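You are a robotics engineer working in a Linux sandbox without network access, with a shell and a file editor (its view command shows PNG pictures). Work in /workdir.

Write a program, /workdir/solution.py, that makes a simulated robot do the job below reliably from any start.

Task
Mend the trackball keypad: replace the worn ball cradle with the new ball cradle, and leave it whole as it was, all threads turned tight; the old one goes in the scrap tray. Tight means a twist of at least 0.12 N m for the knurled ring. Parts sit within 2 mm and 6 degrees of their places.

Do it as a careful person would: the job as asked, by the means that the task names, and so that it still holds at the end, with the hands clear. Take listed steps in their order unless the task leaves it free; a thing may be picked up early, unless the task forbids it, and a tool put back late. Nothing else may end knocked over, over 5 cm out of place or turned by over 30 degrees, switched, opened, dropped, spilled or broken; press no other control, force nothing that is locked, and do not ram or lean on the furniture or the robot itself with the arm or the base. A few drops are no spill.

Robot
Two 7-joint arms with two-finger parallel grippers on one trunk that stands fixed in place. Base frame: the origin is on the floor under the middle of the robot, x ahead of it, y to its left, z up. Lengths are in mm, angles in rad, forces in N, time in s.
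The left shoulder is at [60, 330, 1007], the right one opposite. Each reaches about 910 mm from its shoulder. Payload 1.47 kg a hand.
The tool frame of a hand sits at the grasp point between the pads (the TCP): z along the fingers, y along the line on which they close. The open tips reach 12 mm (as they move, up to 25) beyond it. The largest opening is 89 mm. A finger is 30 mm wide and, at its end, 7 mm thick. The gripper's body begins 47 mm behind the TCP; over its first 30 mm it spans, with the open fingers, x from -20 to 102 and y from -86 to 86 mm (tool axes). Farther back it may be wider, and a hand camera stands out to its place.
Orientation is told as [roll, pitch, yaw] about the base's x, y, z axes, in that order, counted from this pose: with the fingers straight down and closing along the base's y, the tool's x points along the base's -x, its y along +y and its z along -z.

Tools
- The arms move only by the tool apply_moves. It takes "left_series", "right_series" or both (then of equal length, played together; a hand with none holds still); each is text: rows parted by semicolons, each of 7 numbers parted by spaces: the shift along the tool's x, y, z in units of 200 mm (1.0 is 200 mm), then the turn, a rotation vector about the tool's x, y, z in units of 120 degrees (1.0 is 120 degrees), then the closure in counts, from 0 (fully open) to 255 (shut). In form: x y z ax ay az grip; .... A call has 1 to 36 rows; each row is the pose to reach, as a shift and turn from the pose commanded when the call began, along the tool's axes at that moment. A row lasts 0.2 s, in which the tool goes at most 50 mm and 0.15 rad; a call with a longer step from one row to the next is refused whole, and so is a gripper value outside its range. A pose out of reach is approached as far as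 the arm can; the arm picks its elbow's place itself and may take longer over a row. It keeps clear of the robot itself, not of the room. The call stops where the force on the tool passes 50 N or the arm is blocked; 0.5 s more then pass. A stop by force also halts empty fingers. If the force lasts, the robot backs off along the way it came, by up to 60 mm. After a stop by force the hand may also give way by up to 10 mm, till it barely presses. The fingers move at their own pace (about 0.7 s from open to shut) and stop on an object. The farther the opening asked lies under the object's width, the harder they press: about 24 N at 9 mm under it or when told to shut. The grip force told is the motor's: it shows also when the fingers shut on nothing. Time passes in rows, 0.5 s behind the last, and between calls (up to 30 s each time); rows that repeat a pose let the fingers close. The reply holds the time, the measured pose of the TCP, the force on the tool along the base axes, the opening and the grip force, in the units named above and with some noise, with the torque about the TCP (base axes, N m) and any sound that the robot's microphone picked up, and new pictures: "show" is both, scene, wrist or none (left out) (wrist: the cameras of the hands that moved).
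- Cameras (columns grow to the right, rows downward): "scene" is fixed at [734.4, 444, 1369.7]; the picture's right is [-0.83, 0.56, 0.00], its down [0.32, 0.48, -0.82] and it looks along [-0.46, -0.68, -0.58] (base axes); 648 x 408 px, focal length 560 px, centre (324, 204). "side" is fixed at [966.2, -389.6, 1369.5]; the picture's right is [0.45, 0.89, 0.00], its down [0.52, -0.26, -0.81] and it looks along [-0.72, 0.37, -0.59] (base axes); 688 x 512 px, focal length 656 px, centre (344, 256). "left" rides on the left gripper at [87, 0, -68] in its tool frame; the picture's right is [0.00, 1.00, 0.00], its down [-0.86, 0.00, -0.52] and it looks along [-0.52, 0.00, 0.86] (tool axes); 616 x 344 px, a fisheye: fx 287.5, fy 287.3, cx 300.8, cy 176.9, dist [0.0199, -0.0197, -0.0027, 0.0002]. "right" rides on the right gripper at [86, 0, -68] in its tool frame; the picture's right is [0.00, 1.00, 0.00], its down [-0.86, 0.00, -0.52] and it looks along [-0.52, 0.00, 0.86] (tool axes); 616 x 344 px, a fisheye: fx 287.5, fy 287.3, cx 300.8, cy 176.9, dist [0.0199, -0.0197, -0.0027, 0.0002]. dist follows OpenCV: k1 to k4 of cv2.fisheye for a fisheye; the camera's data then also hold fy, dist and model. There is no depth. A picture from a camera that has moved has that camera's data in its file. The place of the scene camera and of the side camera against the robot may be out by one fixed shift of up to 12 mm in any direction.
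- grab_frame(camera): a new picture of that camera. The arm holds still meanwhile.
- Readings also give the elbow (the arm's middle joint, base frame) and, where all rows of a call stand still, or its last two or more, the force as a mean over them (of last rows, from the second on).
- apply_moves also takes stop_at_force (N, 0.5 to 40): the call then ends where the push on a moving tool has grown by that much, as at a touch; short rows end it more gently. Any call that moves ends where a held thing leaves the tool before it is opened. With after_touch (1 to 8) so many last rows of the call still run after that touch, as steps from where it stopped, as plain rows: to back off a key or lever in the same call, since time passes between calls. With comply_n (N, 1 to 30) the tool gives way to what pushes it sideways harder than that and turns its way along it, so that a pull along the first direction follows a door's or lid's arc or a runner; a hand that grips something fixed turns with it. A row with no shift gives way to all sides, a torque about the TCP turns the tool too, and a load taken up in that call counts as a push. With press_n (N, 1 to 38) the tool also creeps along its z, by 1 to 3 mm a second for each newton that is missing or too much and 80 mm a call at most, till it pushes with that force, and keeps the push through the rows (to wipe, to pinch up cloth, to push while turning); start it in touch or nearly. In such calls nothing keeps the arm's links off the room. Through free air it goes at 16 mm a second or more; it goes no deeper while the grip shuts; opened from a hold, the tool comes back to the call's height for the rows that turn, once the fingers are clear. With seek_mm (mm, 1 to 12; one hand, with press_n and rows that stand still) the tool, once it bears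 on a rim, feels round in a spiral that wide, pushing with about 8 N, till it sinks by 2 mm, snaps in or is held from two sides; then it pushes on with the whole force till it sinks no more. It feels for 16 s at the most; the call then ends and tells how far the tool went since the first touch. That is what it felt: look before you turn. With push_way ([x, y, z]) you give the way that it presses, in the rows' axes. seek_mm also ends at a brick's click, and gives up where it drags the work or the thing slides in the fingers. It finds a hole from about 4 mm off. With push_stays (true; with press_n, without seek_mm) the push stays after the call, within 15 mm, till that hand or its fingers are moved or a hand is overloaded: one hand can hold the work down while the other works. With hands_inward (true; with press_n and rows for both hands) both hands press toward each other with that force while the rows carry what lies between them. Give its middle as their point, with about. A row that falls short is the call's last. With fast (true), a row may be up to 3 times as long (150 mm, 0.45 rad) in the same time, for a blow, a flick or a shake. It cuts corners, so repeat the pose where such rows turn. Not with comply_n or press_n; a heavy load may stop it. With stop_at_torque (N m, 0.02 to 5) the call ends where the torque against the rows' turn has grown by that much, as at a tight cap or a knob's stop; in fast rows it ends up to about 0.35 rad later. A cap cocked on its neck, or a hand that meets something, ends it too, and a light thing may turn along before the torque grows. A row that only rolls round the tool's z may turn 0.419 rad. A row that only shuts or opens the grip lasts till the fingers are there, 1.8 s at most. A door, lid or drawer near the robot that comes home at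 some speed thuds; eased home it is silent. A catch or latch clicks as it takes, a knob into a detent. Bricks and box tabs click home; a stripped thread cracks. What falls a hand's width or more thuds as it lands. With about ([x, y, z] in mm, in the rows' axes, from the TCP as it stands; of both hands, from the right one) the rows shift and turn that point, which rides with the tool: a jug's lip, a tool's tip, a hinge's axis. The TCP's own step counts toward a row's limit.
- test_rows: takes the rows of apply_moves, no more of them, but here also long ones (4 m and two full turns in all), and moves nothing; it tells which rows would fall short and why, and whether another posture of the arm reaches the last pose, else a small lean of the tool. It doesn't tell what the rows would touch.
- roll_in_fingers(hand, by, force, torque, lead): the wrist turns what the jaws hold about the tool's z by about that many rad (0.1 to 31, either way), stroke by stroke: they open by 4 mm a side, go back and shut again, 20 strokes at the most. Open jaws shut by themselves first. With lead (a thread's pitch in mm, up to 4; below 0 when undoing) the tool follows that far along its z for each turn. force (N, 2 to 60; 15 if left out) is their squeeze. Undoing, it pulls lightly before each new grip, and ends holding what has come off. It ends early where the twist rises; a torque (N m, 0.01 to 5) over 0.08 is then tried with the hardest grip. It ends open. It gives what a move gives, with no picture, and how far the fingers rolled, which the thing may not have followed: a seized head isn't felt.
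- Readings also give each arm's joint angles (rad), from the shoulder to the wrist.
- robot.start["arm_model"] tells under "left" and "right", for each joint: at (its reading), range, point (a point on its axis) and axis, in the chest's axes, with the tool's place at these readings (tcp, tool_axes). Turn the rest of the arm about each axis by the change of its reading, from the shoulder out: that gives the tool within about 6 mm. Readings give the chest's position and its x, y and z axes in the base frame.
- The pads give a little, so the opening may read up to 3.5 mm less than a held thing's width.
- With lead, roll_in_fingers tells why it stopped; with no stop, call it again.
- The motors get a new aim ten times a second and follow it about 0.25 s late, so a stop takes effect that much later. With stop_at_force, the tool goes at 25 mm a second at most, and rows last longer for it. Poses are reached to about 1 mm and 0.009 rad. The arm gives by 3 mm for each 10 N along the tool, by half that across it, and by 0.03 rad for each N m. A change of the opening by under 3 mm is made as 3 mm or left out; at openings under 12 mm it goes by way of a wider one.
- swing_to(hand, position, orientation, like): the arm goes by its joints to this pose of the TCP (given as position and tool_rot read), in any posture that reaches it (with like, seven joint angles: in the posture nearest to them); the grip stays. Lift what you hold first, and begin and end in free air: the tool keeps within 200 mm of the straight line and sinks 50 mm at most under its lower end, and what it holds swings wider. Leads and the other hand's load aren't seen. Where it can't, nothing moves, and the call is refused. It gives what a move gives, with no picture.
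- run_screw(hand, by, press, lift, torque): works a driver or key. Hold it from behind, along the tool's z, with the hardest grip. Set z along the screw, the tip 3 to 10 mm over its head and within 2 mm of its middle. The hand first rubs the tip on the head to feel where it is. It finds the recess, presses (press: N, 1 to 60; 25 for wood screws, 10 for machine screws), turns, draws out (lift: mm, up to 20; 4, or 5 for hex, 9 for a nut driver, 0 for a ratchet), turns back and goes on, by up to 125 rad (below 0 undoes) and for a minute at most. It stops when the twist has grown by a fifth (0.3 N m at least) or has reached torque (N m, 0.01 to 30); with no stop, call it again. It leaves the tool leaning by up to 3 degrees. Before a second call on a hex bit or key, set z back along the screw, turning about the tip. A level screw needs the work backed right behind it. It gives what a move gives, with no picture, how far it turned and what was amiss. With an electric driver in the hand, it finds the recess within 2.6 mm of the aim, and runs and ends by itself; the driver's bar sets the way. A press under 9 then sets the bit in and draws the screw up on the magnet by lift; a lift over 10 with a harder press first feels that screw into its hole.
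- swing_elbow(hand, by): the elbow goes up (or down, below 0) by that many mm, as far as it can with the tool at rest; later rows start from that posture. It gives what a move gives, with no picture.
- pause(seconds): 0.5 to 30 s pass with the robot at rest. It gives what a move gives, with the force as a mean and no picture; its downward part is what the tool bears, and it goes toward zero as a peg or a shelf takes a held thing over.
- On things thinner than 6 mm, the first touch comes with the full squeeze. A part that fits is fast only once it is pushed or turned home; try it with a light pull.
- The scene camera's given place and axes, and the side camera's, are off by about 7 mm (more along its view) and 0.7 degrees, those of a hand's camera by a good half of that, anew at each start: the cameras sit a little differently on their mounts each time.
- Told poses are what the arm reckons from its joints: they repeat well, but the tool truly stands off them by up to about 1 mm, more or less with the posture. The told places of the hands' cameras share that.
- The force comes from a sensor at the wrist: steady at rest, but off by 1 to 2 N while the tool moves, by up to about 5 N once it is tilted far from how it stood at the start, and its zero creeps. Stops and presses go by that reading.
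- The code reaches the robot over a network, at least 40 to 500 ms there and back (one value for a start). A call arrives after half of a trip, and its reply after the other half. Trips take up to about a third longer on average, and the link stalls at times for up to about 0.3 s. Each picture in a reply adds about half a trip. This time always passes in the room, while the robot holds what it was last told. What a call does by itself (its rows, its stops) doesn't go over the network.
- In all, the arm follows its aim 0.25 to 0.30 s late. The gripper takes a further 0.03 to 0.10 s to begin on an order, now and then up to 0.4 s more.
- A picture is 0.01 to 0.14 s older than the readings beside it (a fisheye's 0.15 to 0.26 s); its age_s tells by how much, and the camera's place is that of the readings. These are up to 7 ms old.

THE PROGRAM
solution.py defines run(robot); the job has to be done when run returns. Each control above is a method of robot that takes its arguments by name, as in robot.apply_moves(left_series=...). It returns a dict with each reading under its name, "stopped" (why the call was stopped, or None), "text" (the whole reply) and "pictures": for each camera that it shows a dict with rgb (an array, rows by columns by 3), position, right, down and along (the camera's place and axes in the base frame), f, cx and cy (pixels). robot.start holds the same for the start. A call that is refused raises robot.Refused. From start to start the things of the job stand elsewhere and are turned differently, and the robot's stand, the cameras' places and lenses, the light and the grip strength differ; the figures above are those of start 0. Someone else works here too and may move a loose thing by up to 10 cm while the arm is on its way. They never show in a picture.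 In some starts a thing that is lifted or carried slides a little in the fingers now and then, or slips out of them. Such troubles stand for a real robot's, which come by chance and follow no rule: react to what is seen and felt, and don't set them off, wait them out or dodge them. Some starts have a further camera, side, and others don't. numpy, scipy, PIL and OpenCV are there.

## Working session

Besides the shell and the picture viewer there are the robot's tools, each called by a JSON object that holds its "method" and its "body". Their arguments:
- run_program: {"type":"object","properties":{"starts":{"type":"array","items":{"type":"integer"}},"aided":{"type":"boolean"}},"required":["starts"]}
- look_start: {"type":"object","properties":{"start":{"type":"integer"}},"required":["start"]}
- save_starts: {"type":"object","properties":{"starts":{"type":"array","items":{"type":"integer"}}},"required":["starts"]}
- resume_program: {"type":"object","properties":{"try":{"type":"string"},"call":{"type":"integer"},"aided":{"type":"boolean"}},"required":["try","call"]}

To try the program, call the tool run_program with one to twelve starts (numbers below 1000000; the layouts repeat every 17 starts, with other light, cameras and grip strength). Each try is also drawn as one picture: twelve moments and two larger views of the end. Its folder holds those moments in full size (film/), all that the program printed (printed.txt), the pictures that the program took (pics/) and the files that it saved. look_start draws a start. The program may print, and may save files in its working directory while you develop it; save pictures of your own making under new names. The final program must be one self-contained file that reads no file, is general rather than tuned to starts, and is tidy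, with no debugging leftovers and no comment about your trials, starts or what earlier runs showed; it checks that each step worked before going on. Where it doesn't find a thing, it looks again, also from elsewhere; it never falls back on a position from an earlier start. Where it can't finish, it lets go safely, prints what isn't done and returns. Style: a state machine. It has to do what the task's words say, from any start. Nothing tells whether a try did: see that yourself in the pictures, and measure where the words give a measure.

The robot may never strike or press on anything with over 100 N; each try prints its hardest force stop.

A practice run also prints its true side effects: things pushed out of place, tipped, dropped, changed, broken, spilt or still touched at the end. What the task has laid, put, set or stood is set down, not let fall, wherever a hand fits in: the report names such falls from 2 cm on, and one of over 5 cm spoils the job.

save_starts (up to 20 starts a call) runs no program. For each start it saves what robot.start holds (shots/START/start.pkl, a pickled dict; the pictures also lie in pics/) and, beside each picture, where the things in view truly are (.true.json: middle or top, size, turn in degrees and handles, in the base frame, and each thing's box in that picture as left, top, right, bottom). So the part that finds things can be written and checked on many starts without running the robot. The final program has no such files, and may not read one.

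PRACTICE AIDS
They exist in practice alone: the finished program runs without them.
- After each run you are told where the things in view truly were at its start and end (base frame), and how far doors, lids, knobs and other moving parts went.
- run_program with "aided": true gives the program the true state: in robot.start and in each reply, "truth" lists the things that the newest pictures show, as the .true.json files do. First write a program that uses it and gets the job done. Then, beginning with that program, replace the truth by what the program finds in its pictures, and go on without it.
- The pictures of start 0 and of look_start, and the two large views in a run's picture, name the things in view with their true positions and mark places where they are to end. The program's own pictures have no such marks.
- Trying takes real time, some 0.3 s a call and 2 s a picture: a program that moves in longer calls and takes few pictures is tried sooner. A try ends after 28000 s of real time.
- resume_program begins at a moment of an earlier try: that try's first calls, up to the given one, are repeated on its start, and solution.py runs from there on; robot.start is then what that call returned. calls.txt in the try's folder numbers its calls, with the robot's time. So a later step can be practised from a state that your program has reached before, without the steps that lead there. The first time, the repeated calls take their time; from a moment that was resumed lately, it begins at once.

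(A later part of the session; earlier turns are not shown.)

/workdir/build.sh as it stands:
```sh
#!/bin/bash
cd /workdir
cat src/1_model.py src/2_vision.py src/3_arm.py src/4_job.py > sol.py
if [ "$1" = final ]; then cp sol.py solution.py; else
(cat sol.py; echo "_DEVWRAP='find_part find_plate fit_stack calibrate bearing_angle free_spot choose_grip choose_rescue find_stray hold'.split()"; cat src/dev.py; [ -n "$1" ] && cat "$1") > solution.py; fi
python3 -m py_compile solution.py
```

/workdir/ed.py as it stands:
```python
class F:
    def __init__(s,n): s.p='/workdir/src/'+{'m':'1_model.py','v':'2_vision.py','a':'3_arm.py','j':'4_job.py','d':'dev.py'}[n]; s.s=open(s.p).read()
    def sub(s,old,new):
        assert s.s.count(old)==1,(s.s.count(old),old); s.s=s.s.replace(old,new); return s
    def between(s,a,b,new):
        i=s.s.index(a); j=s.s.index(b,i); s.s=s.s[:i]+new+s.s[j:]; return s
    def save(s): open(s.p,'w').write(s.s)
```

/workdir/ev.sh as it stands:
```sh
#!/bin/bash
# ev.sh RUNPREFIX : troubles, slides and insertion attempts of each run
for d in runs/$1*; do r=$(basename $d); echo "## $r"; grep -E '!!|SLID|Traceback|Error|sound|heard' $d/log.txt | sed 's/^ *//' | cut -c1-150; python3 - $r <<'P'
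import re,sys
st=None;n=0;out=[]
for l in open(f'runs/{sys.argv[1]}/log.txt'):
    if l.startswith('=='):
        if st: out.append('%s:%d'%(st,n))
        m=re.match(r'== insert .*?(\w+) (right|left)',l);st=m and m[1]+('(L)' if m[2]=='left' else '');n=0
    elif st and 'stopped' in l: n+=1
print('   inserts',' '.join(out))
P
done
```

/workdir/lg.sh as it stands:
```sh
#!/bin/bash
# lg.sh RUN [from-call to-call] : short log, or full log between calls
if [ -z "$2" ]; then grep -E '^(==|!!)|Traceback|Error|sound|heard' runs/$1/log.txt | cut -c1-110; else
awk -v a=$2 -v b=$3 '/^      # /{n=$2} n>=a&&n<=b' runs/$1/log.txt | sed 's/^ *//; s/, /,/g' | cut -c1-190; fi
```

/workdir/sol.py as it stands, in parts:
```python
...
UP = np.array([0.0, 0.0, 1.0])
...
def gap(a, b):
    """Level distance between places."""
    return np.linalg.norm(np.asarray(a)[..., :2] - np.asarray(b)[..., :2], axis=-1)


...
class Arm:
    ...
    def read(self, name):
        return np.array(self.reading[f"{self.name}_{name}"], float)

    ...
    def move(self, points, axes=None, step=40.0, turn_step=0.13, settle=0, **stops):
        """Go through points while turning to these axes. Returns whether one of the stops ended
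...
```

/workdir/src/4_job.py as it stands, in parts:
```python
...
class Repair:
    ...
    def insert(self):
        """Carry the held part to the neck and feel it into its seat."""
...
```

```bash
cd /workdir && for r in 102 107; do a=$(grep -m1 -oP '== fetch new ball cradle.*call \K\d+' runs/029_start$r/log.txt); b=$(grep -m1 -oP '== verify new ball cradle.*call \K\d+' runs/029_start$r/log.txt); echo "=== $r $a $b"; ./lg.sh 029_start$r $a $b | sed 's/ J \[[^]]*\]//; s/Tz [-0-9.]* //' | cut -c1-140; grep calibrate runs/029_start$r/log.txt; done
```

```text
=== 102 177 235
# 178 r [488.5,54.4,900.0] [0.002,-0.004,0.478] F [-0.5,-0.4,-0.5] w 65.9  
# 179 r [518.7,-102.3,899.6] [0.004,-0.003,0.138] F [-0.6,-0.2,-0.3] w 65.9  
# 180 r [622.8,-102.3,872.9] [0.0,-0.003,0.138] F [-0.4,-0.2,-0.3] w 65.9  
pic 26
find_part new ball cradle [622.87,-101.97,800.0] 130 support -> [620.39,-103.22,800.14]
bearing_angle [620.39,-103.22,800.14] -> -0.67
choose_grip new ball cradle [620.39,-103.22,800.14] [469.14,-185.31,800.14] -> (0.25 1.35 0.00)
# 183 r [623.0,-101.8,899.3] [0.002,-0.003,0.138] F [-0.4,-0.5,-0.7] w 65.9  
# 184 r [468.9,-185.9,899.8] [0.002,0.002,-1.017] F [-0.4,-0.6,-0.3] w 65.9  
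pic 27
find_plate keypad [494.33,-129.54,4.49] 120 800.14 -> [497.33,-133.04,4.49]
fit_stack () [472.14,-188.81,800.14] -> ([469.39,-185.75,800.14] 18.00 1.55)
# 187 r [519.9,-102.6,899.5] [-0.003,0.005,0.132] F [-0.4,-0.4,-0.6] w 65.9  
# 188 r [620.4,-103.1,872.3] [-0.002,0.006,0.129] F [-0.3,-0.4,-0.5] w 65.9  
pic 28
find_part new ball cradle [620.39,-103.22,800.14] 130 support -> [619.54,-103.04,800.14]
# 191 r [619.5,-103.1,873.0] [-0.002,0.004,0.138] F [-0.5,-0.3,-0.5] w 50.0  
# 192 r [619.8,-103.2,831.9] [-0.002,0.005,0.138] F [-0.5,-0.5,-0.4] w 50.0  
# 193 r [619.7,-103.1,832.0] [-0.002,0.0,0.138] F [-0.5,-0.4,-0.5] w 36.8  
hold new ball cradle [619.54,-103.04,800.14] -> None
# 194 r [619.6,-102.8,837.4] [-0.002,0.0,0.138] F [-0.5,-0.4,-0.7] w 36.8  
== insert new ball cradle right call 194 t 348.6
# 195 r [619.4,-103.1,874.7] [-0.002,0.0,0.138] F [-0.4,-0.6,-0.6] w 36.8  
# 196 r [469.4,-186.0,874.1] [-0.002,0.0,-1.012] F [-0.4,-0.2,-0.6] w 36.8  
pic 29
INHAND new ball cradle [-0.82,0.34,0.0] tilt 0.1 
# 199 r [468.9,-185.4,860.8] [-0.002,0.0,-1.01] F [-0.5,-0.5,-0.4] w 36.8  
# 200 r [468.9,-185.4,861.1] [-0.002,0.0,-1.01] F [-0.5,-0.5,-0.4] w 36.8  
# 201 r [468.9,-186.0,856.4] [-0.002,0.0,-1.008] F [-0.3,-0.7,-0.5] w 36.8 stopped in row 9: F 
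# 202 r [469.0,-185.0,858.9] [-0.002,0.0,-1.008] F [-0.6,-0.4,-0.5] w 36.8  
# 203 r [468.9,-185.1,858.8] [-0.002,0.0,-1.011] F [-0.6,-0.3,-0.4] w 36.8  
# 204 r [468.8,-185.5,857.3] [-0.002,0.0,-1.009] F [-0.8,-1.0,-0.1] w 36.8 stopped in row 6: F 
# 205 r [469.3,-185.1,859.7] [-0.002,0.0,-1.01] F [-0.5,-0.4,-0.5] w 36.8  
# 206 r [469.2,-185.2,859.5] [-0.002,0.0,-1.01] F [-0.5,-0.5,-0.5] w 36.8  
# 207 r [469.7,-185.2,857.7] [-0.002,0.0,-1.01] F [-0.7,-0.9,-0.2] w 36.8 stopped in row 6: F 
# 208 r [469.9,-185.0,860.1] [-0.002,0.0,-1.01] F [-0.3,-0.5,-0.6] w 36.8  
# 209 r [467.8,-185.3,859.3] [-0.002,0.0,-1.01] F [-0.4,-0.5,-0.4] w 36.8  
# 210 r [468.1,-185.2,857.8] [-0.002,0.0,-1.01] F [-0.3,-0.5,-0.1] w 36.8 stopped in row 6: F 
# 211 r [468.0,-185.2,859.6] [-0.002,0.0,-1.01] F [-0.4,-0.6,-0.5] w 36.8  
# 212 r [470.1,-184.9,859.9] [-0.002,0.0,-1.01] F [-0.5,-0.4,-0.7] w 36.8  
# 213 r [469.4,-184.7,857.8] [-0.002,0.0,-1.01] F [-0.5,-0.5,0.0] w 36.8 stopped in row 7: F 
# 214 r [469.6,-184.6,859.8] [-0.002,0.0,-1.01] F [-0.5,-0.5,-0.7] w 36.8  
# 215 r [468.5,-186.1,859.6] [-0.002,0.0,-1.01] F [-0.4,-0.4,-0.6] w 36.8  
# 216 r [468.6,-186.1,856.7] [-0.002,0.0,-1.01] F [0.1,-0.9,-0.1] w 36.8 stopped in row 6: F 
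# 217 r [468.2,-185.7,859.0] [-0.002,0.0,-1.01] F [-0.4,-0.3,-0.7] w 36.8  
# 218 r [468.5,-184.7,858.9] [-0.002,0.0,-1.009] F [-0.4,-0.3,-0.6] w 36.8  
# 219 r [468.6,-184.5,857.8] [-0.002,0.0,-1.011] F [-0.7,-0.7,-0.3] w 36.8 stopped in row 4: F 
# 220 r [468.5,-184.7,859.9] [-0.002,0.0,-1.011] F [-0.5,-0.5,-0.6] w 36.8  
# 221 r [469.6,-185.7,859.6] [-0.002,0.0,-1.011] F [-0.8,-0.5,-0.7] w 36.8  
# 222 r [469.3,-186.0,856.6] [-0.002,0.0,-1.011] F [-0.8,-0.6,-0.6] w 36.8 stopped in row 7: F 
# 223 r [469.5,-185.9,858.9] [-0.002,0.0,-1.011] F [-0.7,-0.3,-0.8] w 36.8  
# 224 r [470.7,-185.7,858.8] [-0.002,0.0,-1.011] F [-0.6,-0.3,-0.8] w 36.8  
# 225 r [470.5,-185.0,857.7] [-0.002,0.0,-1.011] F [-0.7,-0.5,-0.5] w 36.8 stopped in row 5: F 
# 226 r [470.5,-184.9,859.9] [-0.002,0.0,-1.011] F [-0.6,-0.5,-0.7] w 36.8  
# 227 r [467.2,-185.3,859.5] [-0.002,0.0,-1.011] F [-0.7,-0.5,-0.7] w 36.8  
# 228 r [467.6,-185.2,857.9] [-0.002,0.0,-1.011] F [-0.5,-0.5,-0.3] w 36.8 stopped in row 6: F 
# 229 r [467.2,-185.2,859.7] [-0.002,0.0,-1.011] F [-0.6,-0.5,-0.8] w 36.8  
# 230 r [469.4,-183.6,859.7] [-0.002,0.0,-1.009] F [-0.6,-0.5,-0.7] w 36.8  
# 231 r [469.6,-183.6,857.8] [-0.002,0.0,-1.01] F [-0.7,-0.6,-0.2] w 36.8 stopped in row 6: F 
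# 232 r [469.9,-183.5,860.0] [-0.002,0.0,-1.01] F [-0.4,-0.6,-0.8] w 36.8  
# 233 r [468.4,-186.6,859.4] [-0.002,0.0,-1.01] F [-0.7,-0.6,-0.8] w 36.8  
# 234 r [468.6,-186.5,854.5] [-0.002,0.0,-1.01] F [0.3,-0.7,-1.0] w 36.8 stopped in row 10: F 
# 235 r [467.6,-186.7,854.7] [-0.002,0.0,-1.01] F [-0.5,-0.6,-0.7] w 46.8  
== verify new ball cradle right call 235 t 414.3
   calibrate .. .. [475.09, -181.09, 800.14] -> ([-2.6, -2.62, 3.61, -0.0, 0.01, 0.01] [469.19, -185.54, 800.14] 0.25)
=== 107 174 218
# 175 r [487.3,105.5,899.1] [-0.002,-0.004,0.541] F [-0.2,-0.1,-0.7] w 65.5  
# 176 r [483.6,-232.9,873.0] [-0.002,0.0,-0.026] F [-0.2,0.1,-0.6] w 65.5  
pic 26
find_part new ball cradle [483.74,-232.56,800.0] 130 support -> [484.64,-233.97,800.28]
bearing_angle [484.64,-233.97,800.28] -> 0.63
choose_grip new ball cradle [484.64,-233.97,800.28] [519.13,-126.83,800.28] -> (0.25 0.75 0.00)
# 179 r [483.9,-232.6,898.8] [-0.003,0.0,-0.024] F [-0.2,0.3,-0.6] w 65.5  
# 180 r [519.2,-126.3,898.9] [-0.002,0.0,-0.33] F [-0.1,0.2,-1.0] w 65.5  
pic 27
find_plate keypad [542.36,-70.22,4.52] 120 800.28 -> [545.86,-70.22,4.52]
fit_stack () [522.63,-126.83,800.28] -> ([518.66,-127.29,800.28] 18.00 1.66)
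# 183 r [484.8,-234.0,872.9] [0.002,0.002,-0.025] F [-0.2,0.0,-0.3] w 65.5  
pic 28
find_part new ball cradle [484.64,-233.97,800.28] 130 support -> [484.89,-233.65,800.28]
# 186 r [484.8,-233.8,872.9] [0.002,0.001,-0.026] F [-0.2,0.2,-0.5] w 50.4  
# 187 r [485.0,-233.2,832.0] [0.002,0.001,-0.026] F [-0.1,0.0,-0.5] w 50.4  
# 188 r [485.1,-233.1,832.0] [0.002,0.001,-0.026] F [0.1,0.1,-0.3] w 37.4  
hold new ball cradle [484.89,-233.65,800.28] -> None
# 189 r [485.5,-233.0,837.4] [0.002,0.001,-0.026] F [-0.2,0.0,-0.6] w 37.4  
== insert new ball cradle right call 189 t 329.2
# 190 r [484.8,-233.7,874.2] [0.002,0.001,-0.026] F [0.0,0.4,-0.8] w 37.4  
# 191 r [519.3,-128.0,874.0] [-0.002,0.002,-0.332] F [0.0,0.2,-0.4] w 37.4  
pic 29
INHAND new ball cradle [-0.76,-0.33,0.0] tilt 0.1 
# 194 r [518.1,-126.4,860.8] [-0.002,0.002,-0.332] F [-0.1,0.1,-0.7] w 37.4  
# 195 r [518.1,-126.4,861.1] [-0.002,0.002,-0.332] F [-0.2,0.2,-0.5] w 37.4  
# 196 r [518.8,-126.9,856.5] [-0.002,0.002,-0.332] F [0.5,-0.5,-1.0] w 37.4 stopped in row 10: F 
# 197 r [518.1,-126.7,859.2] [-0.002,0.002,-0.332] F [-0.3,0.2,-0.7] w 37.4  
# 198 r [518.0,-126.7,859.2] [-0.002,0.002,-0.332] F [-0.4,0.1,-0.7] w 37.4  
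# 199 r [518.9,-127.2,856.7] [-0.002,0.002,-0.332] F [0.4,0.1,-0.9] w 37.4 stopped in row 6: F 
# 200 r [517.8,-126.3,858.9] [-0.002,0.002,-0.332] F [-0.3,0.3,-1.1] w 37.4  
# 201 r [518.9,-126.2,858.5] [-0.002,0.002,-0.332] F [-0.2,0.3,-0.8] w 37.4  
# 202 r [519.1,-126.7,856.9] [-0.002,0.002,-0.332] F [-0.1,-0.7,-0.7] w 37.4 stopped in row 6: F 
# 203 r [519.0,-126.6,859.4] [0.0,0.002,-0.332] F [0.1,0.3,-0.6] w 37.4  
# 204 r [517.6,-126.6,858.9] [-0.002,0.002,-0.332] F [0.1,0.1,-0.7] w 37.4  
# 205 r [517.9,-126.7,858.1] [-0.002,0.004,-0.332] F [-0.1,0.0,-0.3] w 37.4 stopped in row 5: F 
# 206 r [517.8,-126.7,859.9] [-0.002,0.002,-0.332] F [-0.1,0.4,-0.8] w 37.4  
# 207 r [518.6,-125.5,859.8] [-0.002,0.002,-0.332] F [-0.3,0.3,-0.8] w 37.4  
# 208 r [518.6,-125.6,858.1] [-0.002,0.002,-0.332] F [-0.2,0.2,-0.4] w 37.4 stopped in row 5: F 
# 209 r [518.6,-125.7,859.8] [-0.002,0.002,-0.332] F [-0.2,0.4,-0.7] w 37.4  
# 210 r [517.9,-126.8,859.6] [-0.002,0.002,-0.332] F [-0.1,0.4,-1.0] w 37.4  
# 211 r [517.7,-127.0,858.1] [-0.002,0.002,-0.332] F [0.2,0.6,0.0] w 37.4 stopped in row 6: F 
# 212 r [518.0,-127.8,859.9] [-0.002,0.002,-0.332] F [0.1,0.5,-0.4] w 37.4  
# 213 r [517.6,-126.1,859.8] [-0.002,0.002,-0.33] F [-0.1,0.5,-0.5] w 37.4  
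# 214 r [518.0,-126.0,857.9] [-0.002,0.002,-0.332] F [-0.2,0.5,0.1] w 37.4 stopped in row 6: F 
# 215 r [517.8,-126.0,859.8] [-0.002,0.002,-0.332] F [-0.1,0.3,-0.7] w 37.4  
# 216 r [519.2,-127.6,859.7] [-0.002,0.002,-0.332] F [-0.2,0.3,-0.6] w 37.4  
# 217 r [519.1,-127.7,854.4] [-0.002,0.002,-0.332] F [0.0,0.4,-0.2] w 37.4 stopped in row 11: F 
# 218 r [519.1,-127.6,854.4] [-0.002,0.002,-0.332] F [-0.1,0.5,-0.5] w 47.6  
== verify new ball cradle right call 218 t 374.7
   calibrate .. .. [522.47, -121.41, 800.28] -> ([-3.39, -1.55, 4.9, -0.01, 0.0, -0.0] [519.89, -126.34, 800.28] 0.28)
```

```bash
cd /workdir && cat > t31.py <<'E'
import re,glob,sys,numpy as np
rows={}
for d in sorted(glob.glob('runs/02[1-9]*')+glob.glob('runs/03*')):
    try: L=open(d+'/log.txt').read().split('\n== ')
    except: continue
    for b in L:
        m=re.match(r'insert (.*?) (right|left)',b)
        if not m or 'TROUBLE' in b: continue
        h=re.search(r'INHAND .*?\[(.*?)\]',b)
        if not h: continue
        ih=np.array(eval(h[1]))
        R=[(np.array(eval(x[0])),eval(x[1])[2],np.array(eval(x[2])),'stopped' in x[3]) for x in re.findall(r'# \d+ \w (\[.*?\]) (\[.*?\]) F (\[.*?\])(.*)',b[h.end():])]
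        st=[i for i,r in enumerate(R) if r[3]]
        if not st: continue
        a=R[st[0]-1]; e=R[st[-1]]; yaw=a[1]
        X=np.array([-np.cos(yaw),-np.sin(yaw)]);Y=np.array([-np.sin(yaw),np.cos(yaw)])
        dd=(e[0]-a[0])[:2]+0.15*(e[2]-a[2])[:2]
        rows.setdefault(m[1],[]).append((d[5:],m[2][0],ih[0],ih[1],dd@X,dd@Y,len(st),yaw))
for k,v in rows.items():
    A=np.array([r[2:6] for r in v]); print(k,len(v),'mean',A.mean(0).round(2),'sd',A.std(0).round(2),'n>1:',sum(r[6]>1 for r in v))
    if 'cradle' in k:
        for r in v: print('   %s %s ih %.2f %.2f  move %.2f %.2f n %d yaw %.2f'%r)
E
python3 t31.py
```

```text
new ball cradle 31 mean [-0.36 -0.05 -0.26 -0.1 ] sd [0.6  0.43 0.43 0.38] n>1: 5
   021_start28 r ih -0.22 0.11  move -0.22 0.14 n 1 yaw 0.15
   021_start30 r ih -0.28 -0.12  move -0.48 0.23 n 1 yaw -0.61
   021_start31 r ih -0.41 0.01  move 0.23 0.07 n 1 yaw 0.24
   021_start32 r ih -1.05 0.32  move 0.36 0.14 n 2 yaw -0.31
   021_start33 r ih -1.14 -0.10  move 0.36 -0.35 n 1 yaw -0.73
   022_start34 r ih 0.27 -0.41  move -0.19 0.42 n 1 yaw -1.01
   022_start36 r ih -0.11 -0.20  move -0.53 0.10 n 1 yaw 0.37
   022_start38 r ih 0.20 -0.20  move -0.01 -0.06 n 1 yaw 0.13
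   022_start39 r ih 0.78 0.44  move -1.14 -0.24 n 3 yaw -0.33
   023_start35 r ih 0.54 -0.22  move -0.23 -0.21 n 1 yaw 0.10
   023_start37 r ih -0.34 -0.63  move 0.30 0.25 n 1 yaw -1.09
   023_start40 r ih 0.10 -0.21  move -0.21 0.54 n 1 yaw -0.62
   023_start41 r ih -0.20 0.58  move 0.15 -0.22 n 1 yaw -0.65
   023_start42 r ih -0.47 -0.27  move 0.16 -0.22 n 1 yaw 0.25
   025_start37 r ih -0.60 0.45  move 0.01 0.16 n 1 yaw 0.15
   025_start41 r ih -0.60 0.72  move -0.47 0.23 n 1 yaw -0.65
   025_start43 r ih -1.24 0.19  move -0.52 -0.08 n 1 yaw -0.46
   025_start44 r ih -0.85 0.04  move -0.14 0.05 n 1 yaw -0.05
   026_start41 r ih 0.92 0.70  move 0.32 0.70 n 1 yaw -0.65
   027_start34 r ih 0.13 -0.62  move -0.02 -0.06 n 1 yaw -1.00
   027_start36 r ih -1.46 -0.35  move -0.18 -0.63 n 1 yaw 0.38
   028_start34 r ih -0.74 -0.83  move -0.80 -0.16 n 6 yaw -1.01
   029_start102 r ih -0.82 0.34  move -0.86 -0.75 n 12 yaw -1.01
   029_start103 r ih 0.10 -0.24  move -0.68 -0.45 n 1 yaw -0.50
   029_start104 r ih -0.13 0.71  move -0.52 -0.62 n 1 yaw 0.38
   029_start105 r ih -1.38 -0.10  move 0.15 -0.20 n 1 yaw -0.40
   029_start106 r ih -1.09 -0.84  move -0.28 -0.77 n 1 yaw 0.13
   029_start107 r ih -0.76 -0.33  move -1.39 -0.86 n 8 yaw -0.33
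   029_start108 l ih 0.25 -0.20  move -0.43 0.29 n 1 yaw -0.82
   029_start109 r ih -0.51 -0.47  move -0.37 -0.31 n 1 yaw -0.70
   029_start110 r ih -0.05 0.16  move -0.27 -0.19 n 1 yaw -0.05
tracking ball 28 mean [ 0.21 -0.1  -0.22 -0.07] sd [0.38 0.27 0.4  0.19] n>1: 0
ball collar 28 mean [0.04 0.01 0.09 0.12] sd [0.42 0.32 0.47 0.28] n>1: 3
knurled ring 25 mean [ 0.16 -0.12  0.09 -0.03] sd [0.37 0.27 0.4  0.26] n>1: 1
```

```bash
cd /workdir && cat > /tmp/e4.py <<'E'
from ed import F
f=F('j')
f.sub("""# Offsets from the aim that are tried in turn when a part catches on a rim
PROBES = [np.zeros(3)] + [radius * np.array([np.cos(angle), np.sin(angle), 0])
                          for radius in (0.9, 1.7) for angle in np.radians([0, 180, 60, 240, 120, 300])]
""","""# A honeycomb of offsets from the aim, some of which are tried when a part catches on a rim
PROBES = [0.8 * np.array([i + j / 2, 0.87 * j, 0]) for i, j in product(range(-3, 4), repeat=2)]
PROBES_TRIED = 20
""")
f.sub("""        probes = list(PROBES)
        while probes:
            arm.move(hand + probes[0] + height * UP, step=1)
""","""        probes, deepest, hint = list(PROBES), np.inf, np.zeros(3)
        for _ in range(PROBES_TRIED):
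            probes.sort(key=lambda probe: gap(probe, hint))
            arm.move(hand + probes[0] + height * UP, step=1)
""")
f.sub("""            if left > height - 3.5:
""","""            if left < deepest - 0.3:        # the rim's chamfer draws the part toward the seat's middle
                deepest, hint = left, arm.point - hand
            if left > height - 3.5:
""")
f.save()
E
python3 -c "import sys; sys.path.insert(0,'.'); exec(open('/tmp/e4.py').read())" && ./build.sh
```

```text
(no output)
```

{"method": "run_program", "body": {"starts": [111,112,113,114,115,116,117,118,102,107]}}

```text
start 111: the program ran to its end; ended at 576 s after 341 calls; force stops 0; side effects: none; picture: runs/030_start111/film.png
truly, at the start (base frame, mm): trackball keypad middle [549.0, 80.0, 814.0], turned -95.0 degrees; ball cradle middle [436.0, 25.0, 808.0], turned 98.0 degrees; tracking ball middle [532.0, 22.0, 844.0], turned -95.0 degrees; ball collar middle [532.0, 22.0, 838.0], turned -95.0 degrees; knurled ring middle [532.0, 22.0, 825.0], turned -95.0 degrees; scrap tray inside top [435.0, 255.0, 804.0], turned -90.0 degrees; scrap tray middle [435.0, 255.0, 809.0], turned -90.0 degrees; parts dish middle [530.0, -95.0, 809.0], turned -90.0 degrees; switch opener lever middle [701.0, 60.0, 1016.0], turned to 60.0 degrees (shut 60.0, open 0.0); electric screwdriver middle [495.0, 357.0, 808.0], turned -10.0 degrees; dummy spring middle [435.0, -295.0, 814.0], turned -90.0 degrees; contact leaf middle [535.0, -331.0, 819.0], turned -90.0 degrees; keyboard switch middle [670.0, -159.0, 812.0], turned -84.0 degrees; giant switch housing middle [435.0, -375.0, 812.0], turned -87.0 degrees; keyboard switch middle [671.0, -195.0, 812.0], turned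 -89.0 degrees; slotted holder middle [535.0, -355.0, 806.0], turned -90.0 degrees
truly, at the end (base frame, mm): trackball keypad middle [549.0, 80.0, 814.0], turned -95.0 degrees; ball cradle middle [531.0, 22.0, 830.0], turned 26.0 degrees; tracking ball middle [531.0, 22.0, 844.0], turned -103.0 degrees; ball collar middle [531.0, 22.0, 838.0], turned -95.0 degrees; knurled ring middle [531.0, 21.0, 825.0], turned 37.0 degrees; worn ball cradle middle [437.0, 254.0, 812.0], turned -116.0 degrees; scrap tray inside top [435.0, 255.0, 804.0], turned -90.0 degrees; water jug middle [500.0, 540.0, 884.0], turned 90.0 degrees; giant switch housing middle [435.0, -375.0, 812.0], turned -87.0 degrees; lamp plinth middle [490.0, -490.0, 810.0], turned -90.0 degrees; electric screwdriver middle [495.0, 357.0, 808.0], turned -10.0 degrees; dummy spring middle [435.0, -295.0, 814.0], turned -90.0 degrees; light module middle [535.0, -381.0, 819.0], turned -90.0 degrees; contact leaf middle [535.0, -331.0, 819.0], turned -90.0 degrees; slotted holder middle [535.0, -355.0, 806.0], turned -90.0 degrees; scrap tray middle [435.0, 255.0, 809.0], turned -90.0 degrees
truly, parts that move: switch opener lever turns from 60 (shut) to 0 (open) degrees: 60 at the start, 60 to 60 on the way, 60 at the end
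The ring is tight at 0.21 N m.
The keypad is mended, and the worn cradle is in the scrap tray.

start 112: the program ran to its end; ended at 576 s after 344 calls; force stops 0; side effects: none; picture: runs/030_start112/film.png
truly, at the start (base frame, mm): trackball keypad middle [502.0, 42.0, 814.0], turned -67.0 degrees; ball cradle middle [435.0, -131.0, 808.0], turned 167.0 degrees; tracking ball middle [514.0, -18.0, 844.0], turned -67.0 degrees; ball collar middle [514.0, -18.0, 838.0], turned -67.0 degrees; knurled ring middle [514.0, -18.0, 825.0], turned -67.0 degrees; scrap tray inside top [435.0, 205.0, 804.0], turned -90.0 degrees; parts dish middle [530.0, -145.0, 809.0], turned -90.0 degrees; dummy spring middle [435.0, -345.0, 814.0], turned -90.0 degrees; switch opener lever middle [701.0, 10.0, 1016.0], turned to 60.0 degrees (shut 60.0, open 0.0); scrap tray middle [435.0, 205.0, 809.0], turned -90.0 degrees; contact leaf middle [535.0, -381.0, 819.0], turned -90.0 degrees; keyboard switch middle [670.0, -209.0, 812.0], turned -84.0 degrees; keyboard switch middle [671.0, -245.0, 812.0], turned -89.0 degrees; keyboard switch middle [668.0, -280.0, 812.0], turned -98.0 degrees; giant switch housing middle [435.0, -425.0, 812.0], turned -87.0 degrees; slotted holder middle [535.0, -405.0, 806.0], turned -90.0 degrees
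truly, at the end (base frame, mm): trackball keypad middle [502.0, 42.0, 814.0], turned -67.0 degrees; ball cradle middle [514.0, -18.0, 830.0], turned 171.0 degrees; tracking ball middle [514.0, -18.0, 844.0], turned -73.0 degrees; ball collar middle [514.0, -18.0, 838.0], turned -67.0 degrees; knurled ring middle [515.0, -18.0, 825.0], turned 134.0 degrees; worn ball cradle middle [436.0, 206.0, 812.0], turned -86.0 degrees; scrap tray inside top [435.0, 205.0, 804.0], turned -90.0 degrees; water jug middle [500.0, 490.0, 884.0], turned 90.0 degrees; giant switch housing middle [435.0, -425.0, 812.0], turned -87.0 degrees; dummy spring middle [435.0, -345.0, 814.0], turned -90.0 degrees; lamp plinth middle [490.0, -540.0, 810.0], turned -90.0 degrees; light module middle [535.0, -431.0, 819.0], turned -90.0 degrees; contact leaf middle [535.0, -381.0, 819.0], turned -90.0 degrees; electric screwdriver middle [495.0, 307.0, 808.0], turned -10.0 degrees; slotted holder middle [535.0, -405.0, 806.0], turned -90.0 degrees; scrap tray middle [435.0, 205.0, 809.0], turned -90.0 degrees
truly, parts that move: switch opener lever turns from 60 (shut) to 0 (open) degrees: 60 at the start, 60 to 60 on the way, 60 at the end
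The ring is tight at 0.22 N m.
The keypad is mended, and the worn cradle is in the scrap tray.

start 113: the program ran to its end; ended at 652 s after 349 calls; force stops 0; side effects: none; picture: runs/030_start113/film.png
truly, at the start (base frame, mm): trackball keypad middle [610.0, -31.0, 814.0], turned -67.0 degrees; ball cradle middle [510.0, -223.0, 808.0], turned 147.0 degrees; tracking ball middle [622.0, -91.0, 844.0], turned -67.0 degrees; ball collar middle [622.0, -91.0, 838.0], turned -67.0 degrees; knurled ring middle [622.0, -91.0, 825.0], turned -67.0 degrees; scrap tray inside top [535.0, 155.0, 804.0], turned -90.0 degrees; scrap tray middle [535.0, 155.0, 809.0], turned -90.0 degrees; electric screwdriver middle [595.0, 257.0, 808.0], turned -10.0 degrees; dummy spring middle [535.0, -395.0, 814.0], turned -90.0 degrees
truly, at the end (base frame, mm): trackball keypad middle [609.0, -32.0, 814.0], turned -68.0 degrees; ball cradle middle [620.0, -92.0, 830.0], turned 172.0 degrees; tracking ball middle [620.0, -92.0, 844.0], turned -70.0 degrees; ball collar middle [620.0, -91.0, 838.0], turned -71.0 degrees; knurled ring middle [620.0, -92.0, 825.0], turned 137.0 degrees; worn ball cradle middle [536.0, 155.0, 812.0], turned -76.0 degrees; scrap tray inside top [535.0, 155.0, 804.0], turned -90.0 degrees; giant switch housing middle [535.0, -475.0, 812.0], turned -87.0 degrees; water jug middle [600.0, 440.0, 884.0], turned 90.0 degrees; dummy spring middle [535.0, -395.0, 814.0], turned -90.0 degrees; lamp plinth middle [590.0, -590.0, 810.0], turned -90.0 degrees; light module middle [635.0, -481.0, 819.0], turned -90.0 degrees; contact leaf middle [635.0, -431.0, 819.0], turned -90.0 degrees
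truly, parts that move: switch opener lever turns from 60 (shut) to 0 (open) degrees: 60 at the start, 60 to 60 on the way, 60 at the end
The ring is tight at 0.22 N m.
The keypad is mended, and the worn cradle is in the scrap tray.

start 114: the program ran to its end; ended at 545 s after 363 calls; force stops 0; side effects: none; picture: runs/030_start114/film.png
truly, at the start (base frame, mm): trackball keypad middle [532.0, 43.0, 814.0], turned -86.0 degrees; ball cradle middle [417.0, 56.0, 808.0], turned 164.0 degrees; tracking ball middle [524.0, -18.0, 844.0], turned -86.0 degrees; ball collar middle [524.0, -18.0, 838.0], turned -86.0 degrees; knurled ring middle [524.0, -18.0, 825.0], turned -86.0 degrees; scrap tray inside top [485.0, 205.0, 804.0], turned -90.0 degrees; scrap tray middle [485.0, 205.0, 809.0], turned -90.0 degrees; parts dish middle [580.0, -145.0, 809.0], turned -90.0 degrees; switch opener lever middle [751.0, 10.0, 1016.0], turned to 60.0 degrees (shut 60.0, open 0.0); electric screwdriver middle [545.0, 307.0, 808.0], turned -10.0 degrees; dummy spring middle [485.0, -345.0, 814.0], turned -90.0 degrees
truly, at the end (base frame, mm): trackball keypad middle [532.0, 43.0, 814.0], turned -86.0 degrees; ball cradle middle [524.0, -17.0, 830.0], turned 154.0 degrees; tracking ball middle [524.0, -17.0, 844.0], turned -90.0 degrees; ball collar middle [523.0, -17.0, 838.0], turned -86.0 degrees; knurled ring middle [523.0, -17.0, 825.0], turned 119.0 degrees; worn ball cradle middle [487.0, 205.0, 812.0], turned -106.0 degrees; scrap tray inside top [485.0, 205.0, 804.0], turned -90.0 degrees; water jug middle [550.0, 490.0, 884.0], turned 90.0 degrees; giant switch housing middle [485.0, -425.0, 812.0], turned -87.0 degrees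; dummy spring middle [485.0, -345.0, 814.0], turned -90.0 degrees; lamp plinth middle [540.0, -540.0, 810.0], turned -90.0 degrees; light module middle [585.0, -431.0, 819.0], turned -90.0 degrees; electric screwdriver middle [545.0, 307.0, 808.0], turned -10.0 degrees; contact leaf middle [585.0, -381.0, 819.0], turned -90.0 degrees; slotted holder middle [585.0, -405.0, 806.0], turned -90.0 degrees; scrap tray middle [485.0, 205.0, 809.0], turned -90.0 degrees
truly, parts that move: switch opener lever turns from 60 (shut) to 0 (open) degrees: 60 at the start, 60 to 60 on the way, 60 at the end
The ring is tight at 0.21 N m.
The keypad is mended, and the worn cradle is in the scrap tray.

start 115: the program ran to its end; ended at 669 s after 346 calls; force stops 0; side effects: none; picture: runs/030_start115/film.png
truly, at the start (base frame, mm): trackball keypad middle [580.0, -59.0, 814.0], turned -89.0 degrees; ball cradle middle [603.0, -215.0, 808.0], turned -175.0 degrees; tracking ball middle [570.0, -120.0, 844.0], turned -89.0 degrees; ball collar middle [570.0, -120.0, 838.0], turned -89.0 degrees; knurled ring middle [570.0, -120.0, 825.0], turned -89.0 degrees; scrap tray inside top [585.0, 105.0, 804.0], turned -90.0 degrees; parts dish middle [680.0, -245.0, 809.0], turned -90.0 degrees; dummy spring middle [585.0, -445.0, 814.0], turned -90.0 degrees; scrap tray middle [585.0, 105.0, 809.0], turned -90.0 degrees; giant switch housing middle [585.0, -525.0, 812.0], turned -87.0 degrees; electric screwdriver middle [645.0, 207.0, 808.0], turned -10.0 degrees; contact leaf middle [685.0, -481.0, 819.0], turned -90.0 degrees
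truly, at the end (base frame, mm): trackball keypad middle [580.0, -59.0, 814.0], turned -89.0 degrees; ball cradle middle [569.0, -119.0, 830.0], turned 150.0 degrees; tracking ball middle [569.0, -119.0, 844.0], turned -164.0 degrees; ball collar middle [569.0, -119.0, 838.0], turned -89.0 degrees; knurled ring middle [569.0, -119.0, 825.0], turned -96.0 degrees; worn ball cradle middle [587.0, 106.0, 812.0], turned -95.0 degrees; scrap tray inside top [585.0, 105.0, 804.0], turned -90.0 degrees; dummy spring middle [585.0, -445.0, 814.0], turned -90.0 degrees; giant switch housing middle [585.0, -525.0, 812.0], turned -87.0 degrees; water jug middle [650.0, 390.0, 884.0], turned 90.0 degrees
truly, parts that move: switch opener lever turns from 60 (shut) to 0 (open) degrees: 60 at the start, 60 to 60 on the way, 60 at the end
The ring is tight at 0.19 N m.
The keypad is mended, and the worn cradle is in the scrap tray.

start 116: the program ran to its end; ended at 676 s after 432 calls; force stops 0; side effects: none; picture: runs/030_start116/film.png
truly, at the start (base frame, mm): trackball keypad middle [696.0, 68.0, 814.0], turned -88.0 degrees; ball cradle middle [599.0, -18.0, 808.0], turned -90.0 degrees; tracking ball middle [686.0, 8.0, 844.0], turned -88.0 degrees; ball collar middle [686.0, 8.0, 838.0], turned -88.0 degrees; knurled ring middle [686.0, 8.0, 825.0], turned -88.0 degrees; scrap tray inside top [585.0, 205.0, 804.0], turned -90.0 degrees; scrap tray middle [585.0, 205.0, 809.0], turned -90.0 degrees; electric screwdriver middle [645.0, 307.0, 808.0], turned -10.0 degrees; water jug middle [650.0, 490.0, 884.0], turned 90.0 degrees; parts dish middle [680.0, -145.0, 809.0], turned -90.0 degrees; dummy spring middle [585.0, -345.0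, 814.0], turned -90.0 degrees
truly, at the end (base frame, mm): trackball keypad middle [696.0, 68.0, 814.0], turned -88.0 degrees; ball cradle middle [685.0, 7.0, 830.0], turned -91.0 degrees; tracking ball middle [685.0, 7.0, 844.0], turned -89.0 degrees; ball collar middle [686.0, 7.0, 838.0], turned -88.0 degrees; knurled ring middle [686.0, 7.0, 825.0], turned 36.0 degrees; worn ball cradle middle [587.0, 206.0, 812.0], turned -104.0 degrees; scrap tray inside top [585.0, 205.0, 804.0], turned -90.0 degrees; giant switch housing middle [585.0, -425.0, 812.0], turned -87.0 degrees; water jug middle [650.0, 490.0, 884.0], turned 90.0 degrees; dummy spring middle [585.0, -345.0, 814.0], turned -90.0 degrees
truly, parts that move: switch opener lever turns from 60 (shut) to 0 (open) degrees: 60 at the start, 60 to 60 on the way, 60 at the end
The ring is tight at 0.21 N m.
The keypad is mended, and the worn cradle is in the scrap tray.

start 117: the program ran to its end; ended at 651 s after 446 calls; force stops 0; side effects: none; picture: runs/030_start117/film.png
truly, at the start (base frame, mm): trackball keypad middle [677.0, 95.0, 814.0], turned -81.0 degrees; ball cradle middle [601.0, -138.0, 808.0], turned -58.0 degrees; tracking ball middle [675.0, 34.0, 844.0], turned -81.0 degrees; ball collar middle [675.0, 34.0, 838.0], turned -81.0 degrees; knurled ring middle [675.0, 34.0, 825.0], turned -81.0 degrees; scrap tray inside top [585.0, 255.0, 804.0], turned -90.0 degrees; scrap tray middle [585.0, 255.0, 809.0], turned -90.0 degrees; dummy spring middle [585.0, -295.0, 814.0], turned -90.0 degrees; electric screwdriver middle [645.0, 357.0, 808.0], turned -10.0 degrees; parts dish middle [680.0, -95.0, 809.0], turned -90.0 degrees; giant switch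 housing middle [585.0, -375.0, 812.0], turned -87.0 degrees
truly, at the end (base frame, mm): trackball keypad middle [676.0, 93.0, 814.0], turned -82.0 degrees; ball cradle middle [672.0, 32.0, 830.0], turned -83.0 degrees; tracking ball middle [672.0, 32.0, 844.0], turned -88.0 degrees; ball collar middle [672.0, 32.0, 838.0], turned -80.0 degrees; knurled ring middle [673.0, 31.0, 825.0], turned 112.0 degrees; worn ball cradle middle [588.0, 255.0, 812.0], turned -65.0 degrees; scrap tray inside top [585.0, 255.0, 804.0], turned -90.0 degrees; giant switch housing middle [585.0, -375.0, 812.0], turned -87.0 degrees; water jug middle [650.0, 540.0, 884.0], turned 90.0 degrees; dummy spring middle [585.0, -295.0, 814.0], turned -90.0 degrees
truly, parts that move: switch opener lever turns from 60 (shut) to 0 (open) degrees: 60 at the start, 60 to 60 on the way, 60 at the end
The ring is tight at 0.21 N m.
The keypad is mended, and the worn cradle is in the scrap tray.

start 118: the program ran to its end; ended at 642 s after 345 calls; force stops 0; side effects: none; picture: runs/030_start118/film.png
truly, at the start (base frame, mm): trackball keypad middle [495.0, -31.0, 814.0], turned -95.0 degrees; ball cradle middle [443.0, -173.0, 808.0], turned -43.0 degrees; tracking ball middle [478.0, -90.0, 844.0], turned -95.0 degrees; ball collar middle [478.0, -90.0, 838.0], turned -95.0 degrees; knurled ring middle [478.0, -90.0, 825.0], turned -95.0 degrees; scrap tray inside top [485.0, 155.0, 804.0], turned -90.0 degrees; parts dish middle [580.0, -195.0, 809.0], turned -90.0 degrees; dummy spring middle [485.0, -395.0, 814.0], turned -90.0 degrees; scrap tray middle [485.0, 155.0, 809.0], turned -90.0 degrees; giant switch housing middle [485.0, -475.0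, 812.0], turned -87.0 degrees; contact leaf middle [585.0, -431.0, 819.0], turned -90.0 degrees; slotted holder middle [585.0, -455.0, 806.0], turned -90.0 degrees; switch opener lever middle [751.0, -40.0, 1016.0], turned to 60.0 degrees (shut 60.0, open 0.0); electric screwdriver middle [545.0, 257.0, 808.0], turned -10.0 degrees; light module middle [585.0, -481.0, 819.0], turned -90.0 degrees; keyboard switch middle [720.0, -259.0, 812.0], turned -84.0 degrees
truly, at the end (base frame, mm): trackball keypad middle [495.0, -31.0, 814.0], turned -95.0 degrees; ball cradle middle [478.0, -89.0, 830.0], turned -93.0 degrees; tracking ball middle [478.0, -89.0, 844.0], turned -95.0 degrees; ball collar middle [478.0, -89.0, 838.0], turned -97.0 degrees; knurled ring middle [478.0, -90.0, 825.0], turned 33.0 degrees; worn ball cradle middle [488.0, 155.0, 812.0], turned -109.0 degrees; scrap tray inside top [485.0, 155.0, 804.0], turned -90.0 degrees; water jug middle [550.0, 440.0, 884.0], turned 90.0 degrees; giant switch housing middle [485.0, -475.0, 812.0], turned -87.0 degrees; dummy spring middle [485.0, -395.0, 814.0], turned -90.0 degrees; lamp plinth middle [540.0, -590.0, 810.0], turned -90.0 degrees; light module middle [585.0, -481.0, 819.0], turned -90.0 degrees; contact leaf middle [585.0, -431.0, 819.0], turned -90.0 degrees; slotted holder middle [585.0, -455.0, 806.0], turned -90.0 degrees; electric screwdriver middle [545.0, 257.0, 808.0], turned -10.0 degrees
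truly, parts that move: switch opener lever turns from 60 (shut) to 0 (open) degrees: 60 at the start, 60 to 60 on the way, 60 at the end
The ring is tight at 0.22 N m.
The keypad is mended, and the worn cradle is in the scrap tray.

start 102: the program ran to its end; ended at 626 s after 352 calls; force stops 0; side effects: none; picture: runs/030_start102/film.png
truly, at the start (base frame, mm): trackball keypad middle [493.0, -129.0, 814.0], turned -102.0 degrees; ball cradle middle [619.0, -103.0, 808.0], turned -157.0 degrees; tracking ball middle [468.0, -185.0, 844.0], turned -102.0 degrees; ball collar middle [468.0, -185.0, 838.0], turned -102.0 degrees; knurled ring middle [468.0, -185.0, 825.0], turned -102.0 degrees; scrap tray inside top [485.0, 55.0, 804.0], turned -90.0 degrees; parts dish middle [580.0, -295.0, 809.0], turned -90.0 degrees; dummy spring middle [485.0, -495.0, 814.0], turned -90.0 degrees; scrap tray middle [485.0, 55.0, 809.0], turned -90.0 degrees; giant switch housing middle [485.0, -575.0, 812.0], turned -87.0 degrees; electric screwdriver middle [545.0, 157.0, 808.0], turned -10.0 degrees; contact leaf middle [585.0, -531.0, 819.0], turned -90.0 degrees; switch opener lever middle [751.0, -140.0, 1016.0], turned to 60.0 degrees (shut 60.0, open 0.0)
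truly, at the end (base frame, mm): trackball keypad middle [492.0, -130.0, 814.0], turned -102.0 degrees; ball cradle middle [468.0, -185.0, 830.0], turned 137.0 degrees; tracking ball middle [468.0, -185.0, 844.0], turned -103.0 degrees; ball collar middle [468.0, -185.0, 838.0], turned -101.0 degrees; knurled ring middle [468.0, -186.0, 825.0], turned 98.0 degrees; worn ball cradle middle [487.0, 55.0, 812.0], turned -108.0 degrees; scrap tray inside top [485.0, 55.0, 804.0], turned -90.0 degrees; dummy spring middle [485.0, -495.0, 814.0], turned -90.0 degrees; giant switch housing middle [485.0, -575.0, 812.0], turned -87.0 degrees; water jug middle [550.0, 340.0, 884.0], turned 90.0 degrees; contact leaf middle [585.0, -531.0, 819.0], turned -90.0 degrees; light module middle [585.0, -581.0, 819.0], turned -90.0 degrees; slotted holder middle [585.0, -555.0, 806.0], turned -90.0 degrees; lamp plinth middle [540.0, -690.0, 810.0], turned -90.0 degrees
truly, parts that move: switch opener lever turns from 60 (shut) to 0 (open) degrees: 60 at the start, 60 to 60 on the way, 60 at the end
The ring is tight at 0.22 N m.
The keypad is mended, and the worn cradle is in the scrap tray.

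start 107: the program ran to its end; ended at 648 s after 367 calls; force stops 0; side effects: none; picture: runs/030_start107/film.png
truly, at the start (base frame, mm): trackball keypad middle [542.0, -71.0, 814.0], turned -100.0 degrees; ball cradle middle [485.0, -234.0, 808.0], turned 36.0 degrees; tracking ball middle [520.0, -127.0, 844.0], turned -100.0 degrees; ball collar middle [520.0, -127.0, 838.0], turned -100.0 degrees; knurled ring middle [520.0, -127.0, 825.0], turned -100.0 degrees; scrap tray inside top [485.0, 105.0, 804.0], turned -90.0 degrees; dummy spring middle [485.0, -445.0, 814.0], turned -90.0 degrees; parts dish middle [580.0, -245.0, 809.0], turned -90.0 degrees; scrap tray middle [485.0, 105.0, 809.0], turned -90.0 degrees; electric screwdriver middle [545.0, 207.0, 808.0], turned -10.0 degrees; giant switch housing middle [485.0, -525.0, 812.0], turned -87.0 degrees; contact leaf middle [585.0, -481.0, 819.0], turned -90.0 degrees; slotted holder middle [585.0, -505.0, 806.0], turned -90.0 degrees; light module middle [585.0, -531.0, 819.0], turned -90.0 degrees; water jug middle [550.0, 390.0, 884.0], turned 90.0 degrees; switch opener lever middle [751.0, -90.0, 1016.0], turned to 60.0 degrees (shut 60.0, open 0.0)
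truly, at the end (base frame, mm): trackball keypad middle [541.0, -71.0, 814.0], turned -101.0 degrees; ball cradle middle [518.0, -127.0, 830.0], turned 17.0 degrees; tracking ball middle [518.0, -127.0, 844.0], turned -101.0 degrees; ball collar middle [518.0, -127.0, 838.0], turned -102.0 degrees; knurled ring middle [518.0, -127.0, 825.0], turned 100.0 degrees; worn ball cradle middle [487.0, 105.0, 812.0], turned -107.0 degrees; scrap tray inside top [485.0, 105.0, 804.0], turned -90.0 degrees; dummy spring middle [485.0, -445.0, 814.0], turned -90.0 degrees; water jug middle [550.0, 390.0, 884.0], turned 90.0 degrees; giant switch housing middle [485.0, -525.0, 812.0], turned -87.0 degrees; contact leaf middle [585.0, -481.0, 819.0], turned -90.0 degrees; light module middle [585.0, -531.0, 819.0], turned -90.0 degrees; slotted holder middle [585.0, -505.0, 806.0], turned -90.0 degrees; lamp plinth middle [540.0, -640.0, 810.0], turned -90.0 degrees
truly, parts that move: switch opener lever turns from 60 (shut) to 0 (open) degrees: 60 at the start, 60 to 60 on the way, 60 at the end
fetch: the fingers didn't find the new ball cradle
The ring is tight at 0.20 N m.
The keypad is mended, and the worn cradle is in the scrap tray.
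```

```bash
cd /workdir; ./ev.sh 030; grep -E "^==|fit_stack|calibrate" runs/030_start117/log.txt | cut -c1-150 | awk '/fit_stack/{sub(/.*->/,"   fit");print;next}{print}'
```

```text
## 030_start102
   inserts cradle:2 ball:1 collar:1 ring:1
## 030_start107
!! TROUBLE the fingers didn't find the new ball cradle call 192
   inserts cradle:1 ball:1 collar:1 ring:1
## 030_start111
   inserts cradle:1 ball:1 collar:1 ring:1
## 030_start112
   inserts cradle:1 ball:1 collar:1 ring:1
## 030_start113
   inserts cradle:1 ball:1 collar:1 ring:3
## 030_start114
   inserts cradle:6 ball:1 collar:1 ring:1
## 030_start115
   inserts cradle:1 ball:1 collar:1 ring:1
## 030_start116
   inserts cradle:1 ball:1 collar:1 ring:1
## 030_start117
   inserts cradle:1 ball:1 collar:1 ring:1
## 030_start118
   inserts cradle:1 ball:1 collar:1 ring:1
== survey  right call 0 t 0.0
== unscrew knurled ring right call 19 t 34.0
   calibrate .. .. [675.77, 33.31, 799.43] -> ([0.67, 2.92, -0.19, -0.01, 0.01, -0.01] [675.6, 33.24, 799.43] 0.30)
   fit ([675.91, 33.23, 799.43] 18.00 1.87)
== set_down knurled ring right call 145 t 218.4
== verify knurled ring right call 153 t 232.1
== fetch ball collar right call 157 t 235.7
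   fit ([674.16, 31.23, 799.43] 18.00 1.99)
== set_down ball collar right call 168 t 251.7
== verify ball collar right call 176 t 266.3
== fetch tracking ball right call 179 t 268.5
   fit ([674.24, 31.21, 799.43] 18.00 1.96)
== set_down tracking ball right call 187 t 278.6
== verify tracking ball right call 195 t 292.1
== fetch worn ball cradle right call 199 t 295.5
   calibrate .. .. [679.24, 37.71, 799.43] -> ([-4.23, 0.12, 3.85, 0.0, 0.0, 0.01] [674.23, 31.85, 799.43] 0.82)
   fit ([674.13, 31.58, 799.43] 18.00 1.66)
== set_down worn ball cradle left call 232 t 337.5
== verify worn ball cradle left call 240 t 352.5
== fetch new ball cradle left call 243 t 354.9
   fit ([673.71, 31.76, 799.43] 18.00 1.64)
== insert new ball cradle right call 264 t 382.1
== verify new ball cradle right call 272 t 395.2
== fetch tracking ball right call 275 t 397.5
   fit ([673.73, 31.51, 799.43] 18.00 1.91)
== insert tracking ball right call 289 t 413.1
== verify tracking ball right call 297 t 425.6
== fetch ball collar right call 300 t 427.8
   fit ([673.77, 31.51, 799.43] 18.00 1.99)
== insert ball collar right call 314 t 444.0
== verify ball collar right call 322 t 460.6
== fetch knurled ring right call 325 t 463.0
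   fit ([673.83, 31.36, 799.43] 18.00 1.99)
== insert knurled ring right call 339 t 480.9
== verify knurled ring right call 348 t 501.9
== tighten knurled ring right call 351 t 504.4
   fit ([673.24, 31.34, 799.43] 22.50 1.93)
   fit ([673.35, 31.26, 799.43] 18.50 1.91)
== inspect knurled ring right call 440 t 635.9
```

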